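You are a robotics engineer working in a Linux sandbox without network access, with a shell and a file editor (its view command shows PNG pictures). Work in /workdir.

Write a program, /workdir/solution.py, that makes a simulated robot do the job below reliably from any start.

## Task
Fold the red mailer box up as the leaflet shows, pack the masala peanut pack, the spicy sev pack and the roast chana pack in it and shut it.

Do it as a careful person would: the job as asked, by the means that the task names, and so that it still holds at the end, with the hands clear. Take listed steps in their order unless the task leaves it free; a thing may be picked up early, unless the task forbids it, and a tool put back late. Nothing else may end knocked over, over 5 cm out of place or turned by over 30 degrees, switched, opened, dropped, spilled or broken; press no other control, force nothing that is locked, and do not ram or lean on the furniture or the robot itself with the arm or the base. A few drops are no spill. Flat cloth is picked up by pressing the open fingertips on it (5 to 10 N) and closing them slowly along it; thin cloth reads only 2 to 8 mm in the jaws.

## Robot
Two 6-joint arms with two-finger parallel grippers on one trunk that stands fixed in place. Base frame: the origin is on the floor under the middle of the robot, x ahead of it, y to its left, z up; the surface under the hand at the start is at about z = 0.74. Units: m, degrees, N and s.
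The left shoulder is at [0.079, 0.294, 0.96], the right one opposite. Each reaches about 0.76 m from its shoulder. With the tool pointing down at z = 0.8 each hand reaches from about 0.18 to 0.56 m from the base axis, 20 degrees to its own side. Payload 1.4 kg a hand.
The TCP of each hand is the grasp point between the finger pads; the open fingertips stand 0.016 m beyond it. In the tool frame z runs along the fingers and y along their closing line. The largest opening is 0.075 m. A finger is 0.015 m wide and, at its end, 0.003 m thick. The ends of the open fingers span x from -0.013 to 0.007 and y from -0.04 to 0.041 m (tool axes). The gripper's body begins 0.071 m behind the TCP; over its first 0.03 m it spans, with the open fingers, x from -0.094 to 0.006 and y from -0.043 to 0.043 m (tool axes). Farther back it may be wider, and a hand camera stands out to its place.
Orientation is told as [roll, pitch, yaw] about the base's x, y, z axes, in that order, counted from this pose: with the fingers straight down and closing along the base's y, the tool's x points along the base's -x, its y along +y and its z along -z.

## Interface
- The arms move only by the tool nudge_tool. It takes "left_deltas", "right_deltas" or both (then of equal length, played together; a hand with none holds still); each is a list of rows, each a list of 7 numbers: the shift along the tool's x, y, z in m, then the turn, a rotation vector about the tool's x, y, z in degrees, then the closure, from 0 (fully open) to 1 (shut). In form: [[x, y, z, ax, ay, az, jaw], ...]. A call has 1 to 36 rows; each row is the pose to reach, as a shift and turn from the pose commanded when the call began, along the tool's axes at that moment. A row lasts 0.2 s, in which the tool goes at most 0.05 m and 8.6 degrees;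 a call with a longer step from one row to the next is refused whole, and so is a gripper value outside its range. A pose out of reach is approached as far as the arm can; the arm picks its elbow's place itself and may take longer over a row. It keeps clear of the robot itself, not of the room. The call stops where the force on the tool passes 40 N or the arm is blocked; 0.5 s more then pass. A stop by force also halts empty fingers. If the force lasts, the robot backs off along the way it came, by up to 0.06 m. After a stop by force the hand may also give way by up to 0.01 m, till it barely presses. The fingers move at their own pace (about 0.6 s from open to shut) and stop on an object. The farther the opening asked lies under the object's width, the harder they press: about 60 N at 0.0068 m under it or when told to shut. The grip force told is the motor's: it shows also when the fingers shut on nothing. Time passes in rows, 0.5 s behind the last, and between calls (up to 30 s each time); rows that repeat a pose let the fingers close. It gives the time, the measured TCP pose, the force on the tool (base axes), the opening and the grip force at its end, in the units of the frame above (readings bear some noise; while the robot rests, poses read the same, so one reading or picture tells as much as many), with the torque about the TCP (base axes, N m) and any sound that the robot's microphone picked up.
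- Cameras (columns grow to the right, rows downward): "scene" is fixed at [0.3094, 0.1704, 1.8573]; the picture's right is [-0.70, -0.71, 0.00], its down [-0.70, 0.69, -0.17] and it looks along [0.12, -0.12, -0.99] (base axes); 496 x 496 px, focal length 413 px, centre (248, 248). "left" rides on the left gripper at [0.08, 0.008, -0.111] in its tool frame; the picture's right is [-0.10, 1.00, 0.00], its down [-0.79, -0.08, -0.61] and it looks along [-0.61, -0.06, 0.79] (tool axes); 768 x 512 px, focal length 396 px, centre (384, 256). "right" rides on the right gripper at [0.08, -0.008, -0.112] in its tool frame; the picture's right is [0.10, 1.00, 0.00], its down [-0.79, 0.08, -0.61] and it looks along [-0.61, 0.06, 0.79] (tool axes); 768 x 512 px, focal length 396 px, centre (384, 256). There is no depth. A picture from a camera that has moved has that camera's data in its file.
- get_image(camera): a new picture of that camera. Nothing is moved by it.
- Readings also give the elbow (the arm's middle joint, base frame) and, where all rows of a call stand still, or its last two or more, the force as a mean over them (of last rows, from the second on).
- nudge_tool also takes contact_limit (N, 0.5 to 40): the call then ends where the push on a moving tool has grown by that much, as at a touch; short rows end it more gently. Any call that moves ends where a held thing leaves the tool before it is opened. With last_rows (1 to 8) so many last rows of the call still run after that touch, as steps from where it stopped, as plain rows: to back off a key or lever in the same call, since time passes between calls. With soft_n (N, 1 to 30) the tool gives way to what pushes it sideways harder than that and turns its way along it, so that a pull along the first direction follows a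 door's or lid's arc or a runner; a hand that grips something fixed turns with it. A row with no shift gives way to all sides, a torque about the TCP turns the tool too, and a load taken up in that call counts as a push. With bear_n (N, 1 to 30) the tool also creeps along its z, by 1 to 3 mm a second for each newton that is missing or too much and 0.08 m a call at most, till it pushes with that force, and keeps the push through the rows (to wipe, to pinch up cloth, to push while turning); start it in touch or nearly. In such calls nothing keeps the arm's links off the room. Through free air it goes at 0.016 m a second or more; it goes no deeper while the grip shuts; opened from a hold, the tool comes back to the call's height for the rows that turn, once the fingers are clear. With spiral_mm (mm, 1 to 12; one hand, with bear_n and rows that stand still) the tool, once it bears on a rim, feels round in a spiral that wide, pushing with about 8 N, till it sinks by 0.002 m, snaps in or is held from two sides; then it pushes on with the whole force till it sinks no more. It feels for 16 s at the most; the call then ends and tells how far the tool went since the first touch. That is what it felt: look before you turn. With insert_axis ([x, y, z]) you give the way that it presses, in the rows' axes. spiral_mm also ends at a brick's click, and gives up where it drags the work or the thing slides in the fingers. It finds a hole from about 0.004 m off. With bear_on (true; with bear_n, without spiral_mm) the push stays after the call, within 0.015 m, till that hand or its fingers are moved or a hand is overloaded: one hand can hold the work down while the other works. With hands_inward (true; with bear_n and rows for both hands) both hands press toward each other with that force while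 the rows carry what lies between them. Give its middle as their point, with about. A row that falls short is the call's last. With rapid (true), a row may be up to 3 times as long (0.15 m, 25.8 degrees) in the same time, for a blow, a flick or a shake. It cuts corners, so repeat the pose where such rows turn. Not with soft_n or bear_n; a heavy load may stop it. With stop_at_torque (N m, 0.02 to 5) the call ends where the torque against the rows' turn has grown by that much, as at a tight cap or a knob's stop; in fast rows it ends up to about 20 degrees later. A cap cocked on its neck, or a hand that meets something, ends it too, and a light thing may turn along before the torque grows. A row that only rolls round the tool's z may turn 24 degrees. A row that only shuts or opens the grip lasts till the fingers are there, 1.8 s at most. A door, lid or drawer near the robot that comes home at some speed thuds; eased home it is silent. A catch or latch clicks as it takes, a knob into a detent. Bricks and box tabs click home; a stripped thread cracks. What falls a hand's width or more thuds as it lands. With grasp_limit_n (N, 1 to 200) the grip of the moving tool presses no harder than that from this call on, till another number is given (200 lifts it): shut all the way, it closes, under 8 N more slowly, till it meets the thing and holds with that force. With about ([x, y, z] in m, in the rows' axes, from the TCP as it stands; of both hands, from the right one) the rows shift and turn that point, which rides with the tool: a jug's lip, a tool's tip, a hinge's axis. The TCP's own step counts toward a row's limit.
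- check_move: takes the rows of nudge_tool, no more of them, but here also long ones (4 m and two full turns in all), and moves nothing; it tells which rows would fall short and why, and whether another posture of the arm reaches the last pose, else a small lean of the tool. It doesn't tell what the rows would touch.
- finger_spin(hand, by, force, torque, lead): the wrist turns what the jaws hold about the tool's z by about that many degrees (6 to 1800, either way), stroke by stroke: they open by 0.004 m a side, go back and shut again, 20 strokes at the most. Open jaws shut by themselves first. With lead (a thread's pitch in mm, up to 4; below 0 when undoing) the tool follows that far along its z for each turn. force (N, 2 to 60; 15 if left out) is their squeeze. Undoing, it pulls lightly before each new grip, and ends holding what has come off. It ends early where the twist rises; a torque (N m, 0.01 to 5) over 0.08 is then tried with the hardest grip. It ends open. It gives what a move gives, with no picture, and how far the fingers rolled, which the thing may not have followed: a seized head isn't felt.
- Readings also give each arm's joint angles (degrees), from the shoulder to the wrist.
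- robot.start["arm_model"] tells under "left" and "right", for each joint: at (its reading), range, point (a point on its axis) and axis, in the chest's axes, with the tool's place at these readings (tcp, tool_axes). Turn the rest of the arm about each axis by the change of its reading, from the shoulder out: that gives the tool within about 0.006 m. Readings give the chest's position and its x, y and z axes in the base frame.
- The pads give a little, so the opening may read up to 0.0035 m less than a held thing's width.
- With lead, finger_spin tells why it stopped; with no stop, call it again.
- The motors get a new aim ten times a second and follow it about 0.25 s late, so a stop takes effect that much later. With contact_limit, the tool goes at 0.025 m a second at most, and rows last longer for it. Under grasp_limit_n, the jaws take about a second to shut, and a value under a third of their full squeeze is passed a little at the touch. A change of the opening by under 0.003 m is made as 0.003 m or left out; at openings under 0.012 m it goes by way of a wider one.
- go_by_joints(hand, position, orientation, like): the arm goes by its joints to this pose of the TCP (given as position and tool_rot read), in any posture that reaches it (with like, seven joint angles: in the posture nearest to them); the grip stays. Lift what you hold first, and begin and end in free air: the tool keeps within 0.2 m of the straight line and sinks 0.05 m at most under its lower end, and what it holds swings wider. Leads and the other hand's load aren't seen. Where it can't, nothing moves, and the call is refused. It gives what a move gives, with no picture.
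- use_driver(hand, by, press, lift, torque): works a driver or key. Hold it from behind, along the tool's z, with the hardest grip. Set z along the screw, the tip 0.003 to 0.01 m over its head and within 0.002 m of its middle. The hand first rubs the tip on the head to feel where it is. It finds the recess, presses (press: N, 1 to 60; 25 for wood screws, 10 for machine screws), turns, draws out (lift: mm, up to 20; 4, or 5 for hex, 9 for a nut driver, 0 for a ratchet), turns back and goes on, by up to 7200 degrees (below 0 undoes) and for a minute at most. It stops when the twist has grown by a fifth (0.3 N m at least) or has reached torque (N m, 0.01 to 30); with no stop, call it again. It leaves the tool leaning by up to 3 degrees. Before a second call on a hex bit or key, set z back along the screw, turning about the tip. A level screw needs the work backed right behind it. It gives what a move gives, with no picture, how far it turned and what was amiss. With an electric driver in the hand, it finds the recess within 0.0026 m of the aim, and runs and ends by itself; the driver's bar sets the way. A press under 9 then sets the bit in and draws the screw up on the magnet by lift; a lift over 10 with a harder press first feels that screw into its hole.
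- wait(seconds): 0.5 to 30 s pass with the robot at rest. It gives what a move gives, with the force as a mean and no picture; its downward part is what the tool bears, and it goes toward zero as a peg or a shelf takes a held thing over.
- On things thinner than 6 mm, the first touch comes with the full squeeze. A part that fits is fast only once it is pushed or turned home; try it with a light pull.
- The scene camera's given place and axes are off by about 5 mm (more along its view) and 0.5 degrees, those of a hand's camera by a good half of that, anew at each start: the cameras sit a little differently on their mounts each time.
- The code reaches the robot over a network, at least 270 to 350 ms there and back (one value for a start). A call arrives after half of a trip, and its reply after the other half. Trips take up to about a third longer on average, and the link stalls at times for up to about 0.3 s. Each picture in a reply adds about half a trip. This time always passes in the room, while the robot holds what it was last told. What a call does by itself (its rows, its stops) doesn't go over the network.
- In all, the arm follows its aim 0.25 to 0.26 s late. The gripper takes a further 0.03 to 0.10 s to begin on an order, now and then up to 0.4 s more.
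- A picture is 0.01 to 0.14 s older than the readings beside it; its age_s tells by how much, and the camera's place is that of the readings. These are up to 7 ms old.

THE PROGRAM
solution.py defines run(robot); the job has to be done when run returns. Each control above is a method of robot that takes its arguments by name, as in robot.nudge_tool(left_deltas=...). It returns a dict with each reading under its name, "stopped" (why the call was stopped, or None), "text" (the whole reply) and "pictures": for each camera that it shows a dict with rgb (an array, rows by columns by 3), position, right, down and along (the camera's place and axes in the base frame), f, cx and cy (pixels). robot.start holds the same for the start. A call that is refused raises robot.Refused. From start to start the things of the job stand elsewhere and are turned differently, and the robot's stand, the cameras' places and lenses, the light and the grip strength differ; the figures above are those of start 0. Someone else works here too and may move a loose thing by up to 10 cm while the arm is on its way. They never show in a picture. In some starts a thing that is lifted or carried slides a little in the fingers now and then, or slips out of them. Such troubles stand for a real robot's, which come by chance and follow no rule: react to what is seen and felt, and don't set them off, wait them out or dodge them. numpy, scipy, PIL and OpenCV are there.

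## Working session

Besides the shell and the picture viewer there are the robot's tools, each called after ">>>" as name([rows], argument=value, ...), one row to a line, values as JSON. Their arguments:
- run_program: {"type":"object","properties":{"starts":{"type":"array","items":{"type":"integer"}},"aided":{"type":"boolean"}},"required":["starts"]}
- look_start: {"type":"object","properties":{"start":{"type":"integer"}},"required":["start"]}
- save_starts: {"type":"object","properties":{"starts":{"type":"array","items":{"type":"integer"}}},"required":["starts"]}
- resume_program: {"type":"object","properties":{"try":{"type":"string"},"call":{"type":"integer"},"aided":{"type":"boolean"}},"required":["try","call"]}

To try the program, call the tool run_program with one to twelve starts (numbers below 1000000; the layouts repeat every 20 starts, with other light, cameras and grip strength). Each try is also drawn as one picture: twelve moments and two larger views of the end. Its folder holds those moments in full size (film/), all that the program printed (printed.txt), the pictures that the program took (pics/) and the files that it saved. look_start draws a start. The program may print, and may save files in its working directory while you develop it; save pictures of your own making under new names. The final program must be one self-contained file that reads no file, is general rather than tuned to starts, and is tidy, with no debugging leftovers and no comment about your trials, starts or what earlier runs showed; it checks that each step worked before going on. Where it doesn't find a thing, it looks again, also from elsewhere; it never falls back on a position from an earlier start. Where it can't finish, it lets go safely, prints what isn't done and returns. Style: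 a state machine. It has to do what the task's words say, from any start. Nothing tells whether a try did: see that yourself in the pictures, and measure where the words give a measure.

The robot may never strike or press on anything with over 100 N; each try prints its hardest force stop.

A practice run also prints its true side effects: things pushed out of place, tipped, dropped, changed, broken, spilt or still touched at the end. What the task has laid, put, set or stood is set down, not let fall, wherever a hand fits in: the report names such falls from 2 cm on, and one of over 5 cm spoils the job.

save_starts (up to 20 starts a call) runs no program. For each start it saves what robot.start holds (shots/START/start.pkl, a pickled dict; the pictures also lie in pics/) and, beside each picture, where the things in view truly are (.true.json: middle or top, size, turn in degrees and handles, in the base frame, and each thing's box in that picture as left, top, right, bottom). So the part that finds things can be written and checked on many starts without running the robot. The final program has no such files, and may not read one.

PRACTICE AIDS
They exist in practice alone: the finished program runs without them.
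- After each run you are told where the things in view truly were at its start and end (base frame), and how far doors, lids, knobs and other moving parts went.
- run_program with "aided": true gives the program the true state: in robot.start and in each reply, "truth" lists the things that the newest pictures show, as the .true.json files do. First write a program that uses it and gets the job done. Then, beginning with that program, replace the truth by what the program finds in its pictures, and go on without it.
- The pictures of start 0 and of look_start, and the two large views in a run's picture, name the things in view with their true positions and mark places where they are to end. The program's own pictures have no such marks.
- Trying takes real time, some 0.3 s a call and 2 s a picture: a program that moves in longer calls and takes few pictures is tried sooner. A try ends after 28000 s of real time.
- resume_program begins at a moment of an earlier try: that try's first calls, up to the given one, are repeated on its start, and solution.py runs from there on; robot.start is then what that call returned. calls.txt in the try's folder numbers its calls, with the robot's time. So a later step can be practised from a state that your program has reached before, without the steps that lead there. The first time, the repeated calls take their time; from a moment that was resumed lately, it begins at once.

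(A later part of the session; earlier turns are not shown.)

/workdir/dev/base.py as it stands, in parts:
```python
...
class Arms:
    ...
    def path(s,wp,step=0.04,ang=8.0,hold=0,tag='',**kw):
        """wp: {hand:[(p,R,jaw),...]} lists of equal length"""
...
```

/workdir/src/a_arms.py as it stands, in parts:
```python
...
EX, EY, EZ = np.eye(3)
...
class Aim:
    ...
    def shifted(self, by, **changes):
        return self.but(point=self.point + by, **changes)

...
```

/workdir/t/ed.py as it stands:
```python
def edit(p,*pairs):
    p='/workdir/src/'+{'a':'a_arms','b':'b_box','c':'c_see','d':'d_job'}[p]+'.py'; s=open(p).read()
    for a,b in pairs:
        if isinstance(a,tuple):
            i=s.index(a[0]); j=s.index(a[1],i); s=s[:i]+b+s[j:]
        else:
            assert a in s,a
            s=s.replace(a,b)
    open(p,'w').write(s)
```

>>> run_program(starts=[44,64,76,77,80,81], aided=true)

```text
start 44: the program ran to its end; ended at 920 s after 476 calls; force stops 0; side effects: none; picture: runs/123_start44/film.png
truly, at the start (base frame, m): red mailer box middle [0.435, 0.221, 0.741], turned -56.0 degrees; masala peanut pack middle [0.404, -0.216, 0.757], turned -70.0 degrees; red mailer box inside top [0.438, 0.223, 0.743], turned -56.0 degrees; spicy sev pack middle [0.474, -0.187, 0.757], turned -67.0 degrees; roast chana pack middle [0.544, -0.157, 0.757], turned -64.0 degrees; red mailer box front wall middle [0.361, 0.171, 0.741], turned to 0.0 degrees (shut 90.0, open 0.0); red mailer box right front ear middle [0.426, 0.077, 0.741], turned to -0.0 degrees (shut 90.0, open 0.0); red mailer box left front ear middle [0.298, 0.267, 0.741], turned to -0.0 degrees (shut 90.0, open 0.0); red mailer box right outer wall middle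 [0.505, 0.117, 0.741], turned to -0.0 degrees (shut 90.0, open 0.0); red mailer box left outer wall middle [0.364, 0.326, 0.741], turned to -0.0 degrees (shut 90.0, open 0.0); red mailer box right wall top middle [0.525, 0.087, 0.741], turned to 0.0 degrees (shut 90.0, open 0.0); red mailer box back wall middle [0.508, 0.271, 0.741], turned to -0.0 degrees (shut 90.0, open 0.0); red mailer box left wall top middle [0.344, 0.355, 0.741], turned to 0.0 degrees (shut 90.0, open 0.0); red mailer box right back ear middle [0.572, 0.175, 0.741], turned to 0.0 degrees (shut 90.0, open 0.0); red mailer box right inner wall middle [0.545, 0.058, 0.741], turned to 0.0 degrees (shut 90.0, open 0.0); red mailer box left back ear middle [0.443, 0.365, 0.741], turned to 0.0 degrees (shut 90.0, open 0.0)
truly, at the end (base frame, m): red mailer box middle [0.423, 0.078, 0.741], turned -63.0 degrees; pack tray middle [0.474, -0.187, 0.747], turned -67.0 degrees; red mailer box right wall top middle [0.464, -0.003, 0.807], turned to 80.6 degrees (shut 90.0, open 0.0); red mailer box right outer wall middle [0.466, -0.006, 0.774], turned to 89.6 degrees (shut 90.0, open 0.0); red mailer box right inner wall middle [0.462, 0.001, 0.776], turned to 98.7 degrees (shut 90.0, open 0.0); red mailer box front wall middle [0.373, 0.052, 0.774], turned to 89.2 degrees (shut 90.0, open 0.0); red mailer box tuck flap middle [0.375, 0.054, 0.773], turned to 88.4 degrees (shut 90.0, open 0.0); red mailer box left wall top middle [0.383, 0.158, 0.807], turned to 80.7 degrees (shut 90.0, open 0.0); red mailer box lid middle [0.424, 0.078, 0.804], turned to 91.2 degrees (shut 90.0, open 0.0); red mailer box left outer wall middle [0.381, 0.161, 0.774], turned to 89.6 degrees (shut 90.0, open 0.0);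 red mailer box left inner wall middle [0.385, 0.155, 0.776], turned to 98.6 degrees (shut 90.0, open 0.0); red mailer box left lid wing middle [0.388, 0.151, 0.78], turned to 92.1 degrees (shut 90.0, open 0.0); red mailer box back wall middle [0.473, 0.103, 0.774], turned to 91.1 degrees (shut 90.0, open 0.0)
truly, parts that move: red mailer box front wall turns from 90 (shut) to 0 (open) degrees: 0 at the start, 0 to 148.8 on the way, 89.2 at the end; red mailer box right front ear turns from 90 (shut) to 0 (open) degrees: -0 at the start, -33.7 to 164.4 on the way, 89.5 at the end; red mailer box left front ear turns from 90 (shut) to 0 (open) degrees: -0 at the start, -33.7 to 167.3 on the way, 89.5 at the end; red mailer box right outer wall turns from 90 (shut) to 0 (open) degrees: -0 at the start, -0 to 90.4 on the way, 89.6 at the end; red mailer box left outer wall turns from 90 (shut) to 0 (open) degrees: -0 at the start, -0 to 90.3 on the way, 89.6 at the end; red mailer box right wall top turns from 90 (shut) to 0 (open) degrees: 0 at the start, 0 to 98.2 on the way, 80.6 at the end; red mailer box back wall turns from 90 (shut) to 0 (open) degrees: -0 at the start, -0 to 160.2 on the way, 91.1 at the end; red mailer box left wall top turns from 90 (shut) to 0 (open) degrees: 0 at the start, 0 to 96.3 on the way, 80.7 at the end
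The box is folded, packed and shut.

start 64: the program ran to its end; ended at 908 s after 481 calls; force stops 0; side effects: none; picture: runs/123_start64/film.png
truly, at the start (base frame, m): red mailer box middle [0.435, 0.221, 0.741], turned -56.0 degrees; masala peanut pack middle [0.404, -0.216, 0.757], turned -70.0 degrees; red mailer box inside top [0.438, 0.223, 0.743], turned -56.0 degrees; spicy sev pack middle [0.474, -0.187, 0.757], turned -67.0 degrees; roast chana pack middle [0.544, -0.157, 0.757], turned -64.0 degrees; red mailer box front wall middle [0.361, 0.171, 0.741], turned to 0.0 degrees (shut 90.0, open 0.0); red mailer box left front ear middle [0.298, 0.267, 0.741], turned to -0.0 degrees (shut 90.0, open 0.0); red mailer box right front ear middle [0.426, 0.077, 0.741], turned to -0.0 degrees (shut 90.0, open 0.0); red mailer box left outer wall middle [0.364, 0.326, 0.741], turned to -0.0 degrees (shut 90.0, open 0.0); red mailer box right outer wall middle [0.505, 0.117, 0.741], turned to -0.0 degrees (shut 90.0, open 0.0); red mailer box left wall top middle [0.344, 0.355, 0.741], turned to 0.0 degrees (shut 90.0, open 0.0); red mailer box right wall top middle [0.525, 0.087, 0.741], turned to 0.0 degrees (shut 90.0, open 0.0); red mailer box back wall middle [0.508, 0.271, 0.741], turned to -0.0 degrees (shut 90.0, open 0.0); red mailer box left inner wall middle [0.324, 0.385, 0.741], turned to 0.0 degrees (shut 90.0, open 0.0); red mailer box right inner wall middle [0.545, 0.058, 0.741], turned to 0.0 degrees (shut 90.0, open 0.0); red mailer box left back ear middle [0.443, 0.365, 0.741], turned to 0.0 degrees (shut 90.0, open 0.0)
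truly, at the end (base frame, m): red mailer box middle [0.427, 0.081, 0.741], turned -64.0 degrees; pack tray middle [0.474, -0.187, 0.747], turned -67.0 degrees; red mailer box right wall top middle [0.467, -0.001, 0.807], turned to 80.8 degrees (shut 90.0, open 0.0); red mailer box right outer wall middle [0.468, -0.004, 0.774], turned to 89.6 degrees (shut 90.0, open 0.0); red mailer box right inner wall middle [0.465, 0.003, 0.776], turned to 98.5 degrees (shut 90.0, open 0.0); red mailer box front wall middle [0.376, 0.056, 0.774], turned to 89.3 degrees (shut 90.0, open 0.0); red mailer box left wall top middle [0.388, 0.162, 0.807], turned to 83.1 degrees (shut 90.0, open 0.0); red mailer box tuck flap middle [0.379, 0.057, 0.773], turned to 88.4 degrees (shut 90.0, open 0.0); red mailer box left outer wall middle [0.387, 0.165, 0.774], turned to 89.6 degrees (shut 90.0, open 0.0); red mailer box lid middle [0.428, 0.081, 0.804], turned to 91.2 degrees (shut 90.0, open 0.0); red mailer box left inner wall middle [0.39, 0.158, 0.775], turned to 96.2 degrees (shut 90.0, open 0.0); red mailer box left lid wing middle [0.393, 0.154, 0.78], turned to 92.9 degrees (shut 90.0, open 0.0); red mailer box back wall middle [0.478, 0.105, 0.774], turned to 91.1 degrees (shut 90.0, open 0.0)
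truly, parts that move: red mailer box front wall turns from 90 (shut) to 0 (open) degrees: 0 at the start, 0 to 148.8 on the way, 89.3 at the end; red mailer box left front ear turns from 90 (shut) to 0 (open) degrees: -0 at the start, -33.4 to 164.5 on the way, 89.5 at the end; red mailer box right front ear turns from 90 (shut) to 0 (open) degrees: -0 at the start, -33.4 to 164.4 on the way, 89.5 at the end; red mailer box left outer wall turns from 90 (shut) to 0 (open) degrees: -0 at the start, -0 to 90.4 on the way, 89.6 at the end; red mailer box right outer wall turns from 90 (shut) to 0 (open) degrees: -0 at the start, -0 to 90.4 on the way, 89.6 at the end; red mailer box left wall top turns from 90 (shut) to 0 (open) degrees: 0 at the start, -0.1 to 97.5 on the way, 83.1 at the end; red mailer box right wall top turns from 90 (shut) to 0 (open) degrees: 0 at the start, 0 to 98.6 on the way, 80.8 at the end; red mailer box back wall turns from 90 (shut) to 0 (open) degrees: -0 at the start, -0 to 160.2 on the way, 91.1 at the end
The box is folded, packed and shut.

start 76: the program ran to its end; ended at 1059 s after 564 calls; force stops 0; side effects: none; picture: runs/123_start76/film.png
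truly, at the start (base frame, m): red mailer box middle [0.371, 0.198, 0.741], turned -117.0 degrees; masala peanut pack middle [0.368, -0.134, 0.757], turned -118.0 degrees; red mailer box inside top [0.375, 0.197, 0.743], turned -117.0 degrees; spicy sev pack middle [0.437, -0.166, 0.757], turned -115.0 degrees; roast chana pack middle [0.506, -0.198, 0.757], turned -112.0 degrees; red mailer box front wall middle [0.293, 0.239, 0.741], turned to 0.0 degrees (shut 90.0, open 0.0); red mailer box back wall middle [0.451, 0.157, 0.741], turned to -0.0 degrees (shut 90.0, open 0.0); red mailer box right outer wall middle [0.313, 0.087, 0.741], turned to -0.0 degrees (shut 90.0, open 0.0); red mailer box right front ear middle [0.241, 0.137, 0.741], turned to -0.0 degrees (shut 90.0, open 0.0); red mailer box right back ear middle [0.396, 0.056, 0.741], turned to 0.0 degrees (shut 90.0, open 0.0); red mailer box right wall top middle [0.297, 0.055, 0.741], turned to 0.0 degrees (shut 90.0, open 0.0); red mailer box left outer wall middle [0.429, 0.31, 0.741], turned to -0.0 degrees (shut 90.0, open 0.0); red mailer box left front ear middle [0.346, 0.341, 0.741], turned to -0.0 degrees (shut 90.0, open 0.0); red mailer box left back ear middle [0.502, 0.26, 0.741], turned to 0.0 degrees (shut 90.0, open 0.0); red mailer box right inner wall middle [0.281, 0.023, 0.741], turned to 0.0 degrees (shut 90.0, open 0.0); red mailer box lid middle [0.528, 0.117, 0.741], turned to -0.0 degrees (shut 90.0, open 0.0)
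truly, at the end (base frame, m): red mailer box middle [0.438, 0.066, 0.741], turned -71.0 degrees; pack tray middle [0.438, -0.166, 0.747], turned -115.0 degrees; red mailer box right wall top middle [0.468, -0.019, 0.807], turned to 81.4 degrees (shut 90.0, open 0.0); red mailer box right outer wall middle [0.469, -0.022, 0.774], turned to 89.6 degrees (shut 90.0, open 0.0); red mailer box right inner wall middle [0.467, -0.015, 0.776], turned to 97.9 degrees (shut 90.0, open 0.0); red mailer box left wall top middle [0.408, 0.151, 0.807], turned to 81.3 degrees (shut 90.0, open 0.0); red mailer box left outer wall middle [0.407, 0.155, 0.774], turned to 89.6 degrees (shut 90.0, open 0.0); red mailer box left inner wall middle [0.409, 0.148, 0.776], turned to 98.0 degrees (shut 90.0, open 0.0); red mailer box front wall middle [0.384, 0.047, 0.774], turned to 89.2 degrees (shut 90.0, open 0.0); red mailer box tuck flap middle [0.387, 0.048, 0.773], turned to 88.4 degrees (shut 90.0, open 0.0); red mailer box lid middle [0.438, 0.066, 0.804], turned to 91.2 degrees (shut 90.0, open 0.0); red mailer box back wall middle [0.491, 0.085, 0.774], turned to 91.2 degrees (shut 90.0, open 0.0)
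truly, parts that move: red mailer box front wall turns from 90 (shut) to 0 (open) degrees: 0 at the start, -0.2 to 153.4 on the way, 89.2 at the end; red mailer box back wall turns from 90 (shut) to 0 (open) degrees: -0 at the start, -0 to 160.4 on the way, 91.2 at the end; red mailer box right outer wall turns from 90 (shut) to 0 (open) degrees: -0 at the start, -0 to 90.4 on the way, 89.6 at the end; red mailer box right front ear turns from 90 (shut) to 0 (open) degrees: -0 at the start, -50.1 to 172 on the way, 89.5 at the end; red mailer box right back ear turns from 90 (shut) to 0 (open) degrees: 0 at the start, -75.5 to 162.8 on the way, 89.5 at the end; red mailer box right wall top turns from 90 (shut) to 0 (open) degrees: 0 at the start, 0 to 98.4 on the way, 81.4 at the end; red mailer box left outer wall turns from 90 (shut) to 0 (open) degrees: -0 at the start, -0 to 90.4 on the way, 89.6 at the end; red mailer box left front ear turns from 90 (shut) to 0 (open) degrees: -0 at the start, -50.1 to 160.9 on the way, 89.5 at the end
Trouble while trying to shut the lid: something is in the way of the lid
The box is folded, packed and shut.

start 77: the program ran to its end; ended at 905 s after 492 calls; force stops 0; side effects: none; picture: runs/123_start77/film.png
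truly, at the start (base frame, m): red mailer box middle [0.422, 0.131, 0.741], turned -118.0 degrees; masala peanut pack middle [0.376, -0.184, 0.757], turned -99.0 degrees; red mailer box inside top [0.425, 0.129, 0.743], turned -118.0 degrees; spicy sev pack middle [0.451, -0.193, 0.757], turned -96.0 degrees; roast chana pack middle [0.527, -0.202, 0.757], turned -93.0 degrees; red mailer box right front ear middle [0.291, 0.07, 0.741], turned to -0.0 degrees (shut 90.0, open 0.0); red mailer box front wall middle [0.343, 0.172, 0.741], turned to 0.0 degrees (shut 90.0, open 0.0); red mailer box right outer wall middle [0.363, 0.019, 0.741], turned to -0.0 degrees (shut 90.0, open 0.0); red mailer box right wall top middle [0.347, -0.013, 0.741], turned to 0.0 degrees (shut 90.0, open 0.0); pack tray middle [0.451, -0.193, 0.747], turned -96.0 degrees; red mailer box right inner wall middle [0.33, -0.044, 0.741], turned to 0.0 degrees (shut 90.0, open 0.0); red mailer box right back ear middle [0.446, -0.012, 0.741], turned to 0.0 degrees (shut 90.0, open 0.0); red mailer box back wall middle [0.501, 0.089, 0.741], turned to -0.0 degrees (shut 90.0, open 0.0); red mailer box left front ear middle [0.398, 0.273, 0.741], turned to -0.0 degrees (shut 90.0, open 0.0); red mailer box left outer wall middle [0.48, 0.242, 0.741], turned to -0.0 degrees (shut 90.0, open 0.0); red mailer box left wall top middle [0.497, 0.274, 0.741], turned to 0.0 degrees (shut 90.0, open 0.0)
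truly, at the end (base frame, m): red mailer box middle [0.393, 0.06, 0.741], turned -66.0 degrees; pack tray middle [0.451, -0.193, 0.747], turned -96.0 degrees; red mailer box right wall top middle [0.43, -0.023, 0.807], turned to 81.3 degrees (shut 90.0, open 0.0); red mailer box right outer wall middle [0.432, -0.026, 0.774], turned to 89.6 degrees (shut 90.0, open 0.0); red mailer box right inner wall middle [0.429, -0.019, 0.776], turned to 98.0 degrees (shut 90.0, open 0.0); red mailer box front wall middle [0.341, 0.036, 0.774], turned to 89.2 degrees (shut 90.0, open 0.0); red mailer box tuck flap middle [0.344, 0.037, 0.773], turned to 88.4 degrees (shut 90.0, open 0.0); red mailer box lid middle [0.393, 0.06, 0.804], turned to 91.2 degrees (shut 90.0, open 0.0); red mailer box left wall top middle [0.356, 0.142, 0.807], turned to 82.2 degrees (shut 90.0, open 0.0); red mailer box left outer wall middle [0.354, 0.145, 0.774], turned to 89.6 degrees (shut 90.0, open 0.0); red mailer box left inner wall middle [0.357, 0.138, 0.775], turned to 97.1 degrees (shut 90.0, open 0.0); red mailer box left lid wing middle [0.36, 0.134, 0.78], turned to 90.6 degrees (shut 90.0, open 0.0); red mailer box back wall middle [0.444, 0.083, 0.774], turned to 91.1 degrees (shut 90.0, open 0.0)
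truly, parts that move: red mailer box right front ear turns from 90 (shut) to 0 (open) degrees: -0 at the start, -62.6 to 168.9 on the way, 89.5 at the end; red mailer box front wall turns from 90 (shut) to 0 (open) degrees: 0 at the start, -0.1 to 157.2 on the way, 89.2 at the end; red mailer box right outer wall turns from 90 (shut) to 0 (open) degrees: -0 at the start, -0 to 90.4 on the way, 89.6 at the end; red mailer box right wall top turns from 90 (shut) to 0 (open) degrees: 0 at the start, 0 to 98.5 on the way, 81.3 at the end; red mailer box right inner wall turns from 90 (shut) to 0 (open) degrees: 0 at the start, 0 to 111.6 on the way, 98 at the end; red mailer box right back ear turns from 90 (shut) to 0 (open) degrees: 0 at the start, -74.3 to 163.3 on the way, 89.5 at the end; red mailer box back wall turns from 90 (shut) to 0 (open) degrees: -0 at the start, -0 to 160.2 on the way, 91.1 at the end; red mailer box left front ear turns from 90 (shut) to 0 (open) degrees: -0 at the start, -62.6 to 167.5 on the way, 89.5 at the end
The box is folded, packed and shut.

start 80: the program ran to its end; ended at 926 s after 476 calls; force stops 0; side effects: none; picture: runs/123_start80/film.png
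truly, at the start (base frame, m): red mailer box middle [0.424, 0.196, 0.741], turned -102.0 degrees; masala peanut pack middle [0.352, -0.226, 0.757], turned -77.0 degrees; red mailer box inside top [0.427, 0.195, 0.743], turned -102.0 degrees; spicy sev pack middle [0.426, -0.205, 0.757], turned -74.0 degrees; roast chana pack middle [0.499, -0.184, 0.757], turned -71.0 degrees; red mailer box right front ear middle [0.314, 0.101, 0.741], turned to -0.0 degrees (shut 90.0, open 0.0); red mailer box front wall middle [0.337, 0.214, 0.741], turned to 0.0 degrees (shut 90.0, open 0.0); red mailer box right outer wall middle [0.398, 0.072, 0.741], turned to -0.0 degrees (shut 90.0, open 0.0); red mailer box right wall top middle [0.391, 0.037, 0.741], turned to 0.0 degrees (shut 90.0, open 0.0); red mailer box right inner wall middle [0.384, 0.003, 0.741], turned to 0.0 degrees (shut 90.0, open 0.0); red mailer box left front ear middle [0.361, 0.326, 0.741], turned to -0.0 degrees (shut 90.0, open 0.0); red mailer box right back ear middle [0.486, 0.065, 0.741], turned to 0.0 degrees (shut 90.0, open 0.0); red mailer box back wall middle [0.511, 0.178, 0.741], turned to -0.0 degrees (shut 90.0, open 0.0); red mailer box left outer wall middle [0.449, 0.319, 0.741], turned to -0.0 degrees (shut 90.0, open 0.0); red mailer box left wall top middle [0.456, 0.354, 0.741], turned to 0.0 degrees (shut 90.0, open 0.0); red mailer box left back ear middle [0.533, 0.291, 0.741], turned to 0.0 degrees (shut 90.0, open 0.0)
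truly, at the end (base frame, m): red mailer box middle [0.403, 0.07, 0.741], turned -67.0 degrees; pack tray middle [0.426, -0.205, 0.747], turned -74.0 degrees; red mailer box right wall top middle [0.439, -0.013, 0.807], turned to 81.0 degrees (shut 90.0, open 0.0); red mailer box right outer wall middle [0.44, -0.016, 0.774], turned to 89.6 degrees (shut 90.0, open 0.0); red mailer box right inner wall middle [0.438, -0.01, 0.776], turned to 98.3 degrees (shut 90.0, open 0.0); red mailer box front wall middle [0.351, 0.047, 0.774], turned to 89.2 degrees (shut 90.0, open 0.0); red mailer box tuck flap middle [0.354, 0.048, 0.773], turned to 88.4 degrees (shut 90.0, open 0.0); red mailer box left wall top middle [0.367, 0.152, 0.807], turned to 82.2 degrees (shut 90.0, open 0.0); red mailer box lid middle [0.403, 0.07, 0.804], turned to 91.2 degrees (shut 90.0, open 0.0); red mailer box left outer wall middle [0.366, 0.156, 0.774], turned to 89.6 degrees (shut 90.0, open 0.0); red mailer box left inner wall middle [0.369, 0.149, 0.775], turned to 97.1 degrees (shut 90.0, open 0.0); red mailer box back wall middle [0.454, 0.092, 0.774], turned to 91.1 degrees (shut 90.0, open 0.0)
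truly, parts that move: red mailer box right front ear turns from 90 (shut) to 0 (open) degrees: -0 at the start, -77 to 168.5 on the way, 89.5 at the end; red mailer box front wall turns from 90 (shut) to 0 (open) degrees: 0 at the start, 0 to 161 on the way, 89.2 at the end; red mailer box right outer wall turns from 90 (shut) to 0 (open) degrees: -0 at the start, -0 to 90.4 on the way, 89.6 at the end; red mailer box right wall top turns from 90 (shut) to 0 (open) degrees: 0 at the start, 0 to 98.5 on the way, 81 at the end; red mailer box right inner wall turns from 90 (shut) to 0 (open) degrees: 0 at the start, 0 to 108.3 on the way, 98.3 at the end; red mailer box left front ear turns from 90 (shut) to 0 (open) degrees: -0 at the start, -77 to 163.1 on the way, 89.5 at the end; red mailer box right back ear turns from 90 (shut) to 0 (open) degrees: 0 at the start, -72.6 to 165.8 on the way, 89.5 at the end; red mailer box back wall turns from 90 (shut) to 0 (open) degrees: -0 at the start, -0 to 159.3 on the way, 91.1 at the end
The box is folded, packed and shut.

start 81: the program ran to its end; ended at 910 s after 479 calls; force stops 0; side effects: none; picture: runs/123_start81/film.png
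truly, at the start (base frame, m): red mailer box middle [0.403, 0.151, 0.741], turned -103.0 degrees; masala peanut pack middle [0.361, -0.157, 0.757], turned -99.0 degrees; red mailer box inside top [0.407, 0.151, 0.743], turned -103.0 degrees; spicy sev pack middle [0.436, -0.165, 0.757], turned -96.0 degrees; roast chana pack middle [0.512, -0.173, 0.757], turned -93.0 degrees; red mailer box right front ear middle [0.292, 0.059, 0.741], turned to -0.0 degrees (shut 90.0, open 0.0); red mailer box front wall middle [0.317, 0.171, 0.741], turned to 0.0 degrees (shut 90.0, open 0.0); red mailer box right inner wall middle [0.36, -0.041, 0.741], turned to 0.0 degrees (shut 90.0, open 0.0); red mailer box right outer wall middle [0.375, 0.029, 0.741], turned to -0.0 degrees (shut 90.0, open 0.0); red mailer box right wall top middle [0.367, -0.006, 0.741], turned to 0.0 degrees (shut 90.0, open 0.0); pack tray middle [0.436, -0.165, 0.747], turned -96.0 degrees; red mailer box right back ear middle [0.463, 0.02, 0.741], turned to 0.0 degrees (shut 90.0, open 0.0); red mailer box back wall middle [0.49, 0.132, 0.741], turned to -0.0 degrees (shut 90.0, open 0.0); red mailer box left front ear middle [0.343, 0.283, 0.741], turned to -0.0 degrees (shut 90.0, open 0.0); red mailer box left outer wall middle [0.431, 0.274, 0.741], turned to -0.0 degrees (shut 90.0, open 0.0); red mailer box left wall top middle [0.439, 0.309, 0.741], turned to 0.0 degrees (shut 90.0, open 0.0)
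truly, at the end (base frame, m): red mailer box middle [0.4, 0.075, 0.741], turned -62.0 degrees; pack tray middle [0.436, -0.165, 0.747], turned -96.0 degrees; red mailer box right wall top middle [0.442, -0.005, 0.807], turned to 81.0 degrees (shut 90.0, open 0.0); red mailer box right outer wall middle [0.444, -0.007, 0.774], turned to 89.6 degrees (shut 90.0, open 0.0); red mailer box right inner wall middle [0.44, -0.001, 0.776], turned to 98.3 degrees (shut 90.0, open 0.0); red mailer box front wall middle [0.35, 0.049, 0.774], turned to 89.3 degrees (shut 90.0, open 0.0); red mailer box tuck flap middle [0.353, 0.05, 0.773], turned to 88.4 degrees (shut 90.0, open 0.0); red mailer box lid middle [0.401, 0.076, 0.804], turned to 91.2 degrees (shut 90.0, open 0.0); red mailer box left wall top middle [0.359, 0.155, 0.807], turned to 81.8 degrees (shut 90.0, open 0.0); red mailer box left outer wall middle [0.357, 0.158, 0.774], turned to 89.6 degrees (shut 90.0, open 0.0); red mailer box left inner wall middle [0.36, 0.152, 0.776], turned to 97.5 degrees (shut 90.0, open 0.0); red mailer box left lid wing middle [0.364, 0.148, 0.78], turned to 91.1 degrees (shut 90.0, open 0.0); red mailer box back wall middle [0.45, 0.101, 0.774], turned to 91.1 degrees (shut 90.0, open 0.0)
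truly, parts that move: red mailer box right front ear turns from 90 (shut) to 0 (open) degrees: -0 at the start, -46.2 to 164 on the way, 89.5 at the end; red mailer box front wall turns from 90 (shut) to 0 (open) degrees: 0 at the start, 0 to 152.2 on the way, 89.3 at the end; red mailer box right inner wall turns from 90 (shut) to 0 (open) degrees: 0 at the start, 0 to 106.1 on the way, 98.3 at the end; red mailer box right outer wall turns from 90 (shut) to 0 (open) degrees: -0 at the start, -0 to 90.4 on the way, 89.6 at the end; red mailer box right wall top turns from 90 (shut) to 0 (open) degrees: 0 at the start, 0 to 98.5 on the way, 81 at the end; red mailer box right back ear turns from 90 (shut) to 0 (open) degrees: 0 at the start, -76.7 to 172 on the way, 89.5 at the end; red mailer box back wall turns from 90 (shut) to 0 (open) degrees: -0 at the start, -0 to 161 on the way, 91.1 at the end; red mailer box left front ear turns from 90 (shut) to 0 (open) degrees: -0 at the start, -46.2 to 165.3 on the way, 89.5 at the end
The box is folded, packed and shut.
```

```bash
cd /workdir; python t/sum.py 123; for d in runs/123_*; do echo -n "${d:9}: "; grep SEE $d/log.txt | grep "stow\|close_up" | grep -o "masa.*" | sed 's/  */ /g; s/\[ /[/g' | tail -7 | sed -n '1p;$p' | tr '\n' '>'; echo; done
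```

```text
123_start44 OK 0 1 2 3 4 6 8 9 10 11 12 13 14 15
123_start64 OK 0 1 2 3 4 6 8 9 10 11 12 13 14 15 #70flick:355e38
123_start76 OK 0 1 2 3 3 4 6 8 9 9 10 11 12 13 14 15 B 15 #370wring:632e34 #509follow:852e33 #510follow:852e34 #511follow:852e34 
   shut the lid: something is in the way of the lid
123_start77 OK 0 1 2 3 4 6 8 9 10 11 12 13 14 15 low #331:0.66
123_start80 OK 0 1 2 3 4 6 8 9 10 11 12 13 14 15
123_start81 OK 0 1 2 3 4 6 8 9 10 11 12 13 14 15
start44: masa[12 50 12]-5 spic[-2 -51 12]0 roas[2 0 12]0>masa[14 42 12]-2 spic[-1 -44 12]0 roas[2 0 12]0>
start64: masa[5 52 12]-5 spic[-4 -50 12]2 roas[-2 1 12]-1>masa[9 43 12]-1 spic[-3 -43 12]1 roas[-2 0 12]-1>
start76: masa[-2 54 12]-1 spic[-3 -55 12]3 roas[-5 1 12]1>masa[0 43 12]1 spic[-1 -44 12]0 roas[-5 1 12]1>
start77: masa[6 50 12]-4 spic[1 -51 12]5 roas[2 -1 12]0>masa[8 42 12]-1 spic[3 -43 12]0 roas[2 -1 12]0>
start80: masa[3 51 12]-5 spic[0 -50 12]3 roas[0 1 12]0>masa[6 42 12]0 spic[1 -42 12]0 roas[1 0 12]0>
start81: masa[6 54 12]-5 spic[6 -48 12]4 roas[5 2 12]0>masa[8 47 12]-4 spic[7 -44 12]1 roas[5 2 12]0>
```

```bash
cd /workdir; cp -r src keep/src_123; sed -n '/== 9 /,/== 12/p' runs/123_start76/log.txt | sed 's/  */ /g; s/\[ /[/g' | grep "^L\|^==\|wring\|press_tuck" | cut -c1-150; sed -n '/== 15/,$p' runs/123_start76/log.txt | sed 's/  */ /g; s/\[ /[/g; s/follow:852.lead_tuck_in:886/f/' | cut -c1-170 | head -48
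```

```text
== 9 fold the left wing #321 t632 real796
L #324 confirm:136/hover:141 sr 0.89 [415 69 26] d[-12.8 9.4 1.3] Lt86(81) Rw95(98) Rt86(80)
s #328 wring:632/fold_wing:654 l at[97 181 115] e[1 1 1] w52
m #329 wring:633/fold_wing:654 l at[99 110 112] e[2 0 -2] w52
j #330 pinch:162/wring:634 l (0, 30) w2.2
m #331 wring:635/fold_wing:654 l at[79 97 136] e[-1 -3 8] w2
j #332 wring:636/fold_wing:654 l (22,) w22.3
m #333 wring:637/fold_wing:654 l at[52 133 154] e[2 0 0] w22
L #345 inspect:133 slr 0.92 0.92 0.92 [418 67 26] d[-12.1 9.2 1.6] lid-42 Lw88 Lt86(81) Rt86(80)
== 9 fold the left wing #345 t679 real867
L #348 confirm:136/hover:141 sr 0.84 [417 68 25] d[-12.6 9.7 1.2] Lt86(81) Rt86(80)
L #363 inspect:133 slr 0.93 [421 67 25] d[-12.3 8.7 1.5] lid-43 Lw97 Lt86(81) Rt86(80)
== 10 fold the tuck flap #363 t716 real918
L #366 confirm:136/hover:141 sr 0.81 [420 67 24] d[-13. 9.3 1.2] Lt86(81) Rt86(80)
s #370 wring:632/fold_tuck:691 l at[199 111 179] e[34 -6 -6] w52
m #371 wring:633/fold_tuck:691 l at[149 54 157] e[3 0 -7] w52
j #372 pinch:162/wring:634 l (0, 30) w2.2
m #373 wring:635/fold_tuck:691 l at[103 53 185] e[0 -1 4] w2
j #374 wring:636/fold_tuck:691 l (22,) w22.3
m #375 wring:637/fold_tuck:691 l at[94 99 201] e[0 -2 -1] w22
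L #382 inspect:133 slr 0.93 0.92 0.93 [422 66 24] d[-12.3 8.2 2. ] lid-37 tuck50 Lt86(81) Rt86(80)
== 11 crease the tuck flap #382 t754 real975
s #383 hover:140/press_tuck:707 r at[-4 -2 252] e[-1 -2 1] w0
L #385 confirm:136/hover:141 sr 0.88 [421 66 23] d[-12.6 7.9 1. ] Lt86(81) Rt86(80)
m #386 press_tuck:709 r at[106 2 221] e[-1 2 5] w0
m #387 press_tuck:710 r at[71 1 168] e[2 1 9] w0
m #388 press_tuck:713 r at[71 2 167] e[2 2 9] w0
m #389 press_tuck:713 r at[71 2 167] e[2 2 8] w0
m #390 press_tuck:713 r at[70 2 166] e[1 2 8] w0
m #391 press_tuck:715 r at[100 1 233] e[0 1 -7] w0
m #392 press_tuck:716 r at[-9 1 247] e[1 1 -2] w0
L #396 inspect:133 slr 0.92 [422 65 23] d[-12.4 9.1 1.4] lid-39 tuck68 Lt86(81) Rt86(80)
== 12 pack the masala peanut pack #396 t784 real1001
== 15 shut the lid #487 t922 real1143
s #488 hover:140/hold_side:603 r at[4 -137 131] e[-1 -2 1] w23
L #490 confirm:136/hover:141 sr 0.89 [424 65 23] d[-12.4 9.4 1.5] 
m #491 hold_side:604/shut:913 r at[6 -91 58] e[1 -3 2] w11
m #492 hold_side:607/shut:913 r at[6 -97 55] e[0 -1 -3] w11
m #493 hold_side:607/shut:913 r at[5 -97 53] e[-1 1 -2] w12
s #494 hover:140/feel_front:866 l at[-77 82 128] e[1 2 -2] w38
L #496 confirm:136/hover:141 sl 0.83 [421 68 24] d[-12.6 7.9 2.3] 
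m #497 feel_front:867/lead_tuck_in:876 l at[-74 -27 60] e[1 -2 4] w38
m #498 feel_front:868/lead_tuck_in:876 l at[-62 -22 55] e[-6 3 -1] w38
m #499 feel_front:870/lead_tuck_in:876 l at[-77 79 130] e[1 -1 0] w38
s #500 lead_tuck_in:884/shut:918 l at[121 -27 239] e[0 -2 -1] w61
m #501 f l at[121 -25 197] e[0 0 -8] w61
m #502 f l at[121 -25 205] e[-1 0 -6] w61
m #503 f l at[105 -24 200] e[0 1 -1] w61
m #504 f l at[67 -27 208] e[2 -1 2] w58
m #505 f l at[66 -26 204] e[3 -2 2] w58
m #506 f l at[31 -25 213] e[5 -2 15] w58
m #507 f l at[29 -26 213] e[5 -2 23] w58
m #508 f l at[28 -25 212] e[4 -3 30] w59
m #509 f l at[-8 -26 206] e[0 -3 33] w59
m #510 f l at[-8 -25 206] e[-4 -3 34] w58
m #511 f l at[-7 -25 206] e[-6 -3 34] w58
 PRINT Trouble while trying to shut the lid: something is in the way of the lid
== 99 back off #511 t965 real1202
j #513 back_off:176 l (68.3,) w68.2
j #515 back_off:176 r (20.9,) w20.8
m #516 back_off:182 r at[-16 -134 196] e[0 0 -4] w21
s #517 park:126/inspect:129 l at[126 352 204] e[2 0 -1] w75
s #517 park:126/inspect:129 r at[-198 -219 205] e[2 2 0] w74
L #520 inspect:133/back_off:184 slr 0.91 0.91 0.92 [425 71 22] d[-12.2 8.1 2.2] lid-19 tuck59 Lw93 Rw96~9
== 15 shut the lid #520 t976 real1224
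s #521 hover:140/hold_side:603 r at[4 -136 131] e[-1 -1 1] w23
L #523 confirm:136/hover:141 sr 0.85 [425 72 22] d[-12.3 8.7 1.9] Rw96
m #524 hold_side:604/shut:913 r at[7 -92 59] e[2 -4 3] w11
m #525 hold_side:607/shut:913 r at[6 -97 56] e[-1 -1 -4] w12
m #526 hold_side:607/shut:913 r at[5 -97 53] e[-1 1 -3] w12
s #527 hover:140/feel_front:866 l at[-78 81 129] e[0 1 -1] w38
L #529 confirm:136/hover:141 sl 0.76 [423 73 23] d[-12.9 7.3 2.9] 
m #530 feel_front:867/lead_tuck_in:876 l at[-73 -26 59] e[2 -1 3] w38
m #531 feel_front:868/lead_tuck_in:876 l at[-64 -23 55] e[-7 2 -1] w38
m #532 feel_front:870/lead_tuck_in:876 l at[-77 79 129] e[1 -1 -1] w38
s #533 lead_tuck_in:884/shut:918 l at[81 -27 257] e[5 -2 1] w63
m #534 f l at[78 -27 210] e[1 -2 -11] w63
m #535 f l at[78 -26 223] e[2 -3 -5] w63
m #536 f l at[61 -22 210] e[1 1 -5] w63
m #537 f l at[28 -26 210] e[-3 -1 0] w60
m #538 f l at[32 -27 215] e[-2 -3 9] w60
```

```bash
cd /workdir; python - <<'E'
import sys; sys.path.insert(0,'t')
from ed import edit
edit('d',("(6, -2, -30)), y, z)","(4.5, -3, -30)), y, z)"),("shifted(-7 * self.box.R @ EX,","shifted(-6 * self.box.R @ EX,"))
E
sed -n 1,120p src/a_arms.py
```

```text
"""Fold the red mailer box up, pack the three snack packs in it and shut it.

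Lengths are in mm, angles in degrees and forces in N; only the calls to the robot use metres.
The box frame has its origin under the middle of the base, X towards the lid and Y to the left.
"""
import re
from collections import Counter, namedtuple
from dataclasses import dataclass, replace

import cv2
import numpy as np
from scipy.ndimage import map_coordinates
from scipy.optimize import least_squares
from scipy.spatial.distance import cdist
from scipy.spatial.transform import Rotation


class Trouble(Exception):
    """A step did not go as planned."""


# ------------------------------------------------------------------------------------ geometry

def vec(*values):
    return np.array(values, float)


def unit(v):
    return v / np.linalg.norm(v)


def sind(angle):
    return np.sin(np.radians(angle))


def cosd(angle):
    return np.cos(np.radians(angle))


def heading(v):
    return np.degrees(np.arctan2(v[1], v[0]))


def turn(v):
    """The rotation matrix of a rotation vector."""
    angle = np.linalg.norm(v)
    if angle < 1e-9:
        return np.eye(3)
    K = np.array([[0, -v[2], v[1]], [v[2], 0, -v[0]], [-v[1], v[0], 0]]) / angle
    return np.eye(3) + sind(angle) * K + (1 - cosd(angle)) * K @ K


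def rot(axis, angle):
    return turn(unit(axis) * angle)


def turn_of(R):
    return Rotation.from_matrix(R).as_rotvec(degrees=True)


EX, EY, EZ = np.eye(3)
TABLE = 740.0


# ---------------------------------------------------------------------------------------- arms

HANDS = ('left', 'right')
SIDE = {'left': 1, 'right': -1}
OPEN = 75.0
MOST_ROWS = 36
TIP = vec(0, 0, 16)
DOWN = np.diag([-1.0, 1, -1])
JOINT_LOW = vec(-148, -88, 2, -88, 2, -118)
JOINT_HIGH = vec(173, 118, 175, 88, 178, 118)
JOINT_STIFFNESS = vec(80, 80, 80, 10, 10, 10) * 1000  # N mm per radian


def tool(azimuth, slope, roll=0):
    """Fingers towards the azimuth, sloping down; without roll they close level, camera behind."""
    return rot(EZ, azimuth) @ rot(EY, slope - 90) @ DOWN @ rot(EZ, roll)


def foot(hand):
    """Where the arm's first axis passes the shoulder."""
    return vec(60, 300 * SIDE[hand], 960)


def forward(hand, q):
    """The TCP, the tool's axes, and a point and the axis of each joint."""
    s = SIDE[hand]
    out = vec(cosd(q[0]), -s * sind(q[0]), 0)
    across = vec(-out[1], out[0], 0)

    def link(angle):
        return sind(angle) * out + cosd(angle) * EZ

    shoulder = foot(hand) + 20 * out
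    elbow = shoulder + 264 * link(q[1])
    bend = elbow + 245 * link(q[1] + q[2]) + 60 * link(q[1] + q[2] - 90)
    pitch = q[1] + q[2] + q[3]
    wrist, up = bend + 74 * link(pitch), link(pitch - 90)
    z = rot(s * up, q[4] - 90) @ link(pitch)
    x = rot(-s * z, q[5]) @ -up
    points = np.array([foot(hand), shoulder, elbow, bend, wrist, wrist])
    axes = np.array([-s * EZ, across, across, across, s * up, -s * z])
    return wrist + 166 * z + 44 * x, np.c_[x, np.cross(z, x), z], points, axes


def inverse(hand, tcp, R):
    """The joint angles for a pose of the tool; one that is too far gives a stretched arm."""
    s, z = SIDE[hand], R[:, 2]
    wrist = tcp + R @ vec(-44, 0, -166) - foot(hand)
    out = unit(wrist * (1, 1, 0))
    pitch = np.arctan2(-z[2], z @ out)
    r, h = wrist @ out - 20 - 74 * np.cos(pitch), wrist[2] + 74 * np.sin(pitch)
    upper, fore, span = 264, np.hypot(245, 60), np.hypot(r, h)
    first = np.arctan2(h, r) + np.arccos(np.clip(
        (upper ** 2 + span ** 2 - fore ** 2) / (2 * upper * span), -1, 1))
    second = np.arctan2(h - upper * np.sin(first), r - upper * np.cos(first)) - np.arctan2(60, 245)
    unrolled = -(np.sin(pitch) * out + np.cos(pitch) * EZ)
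```

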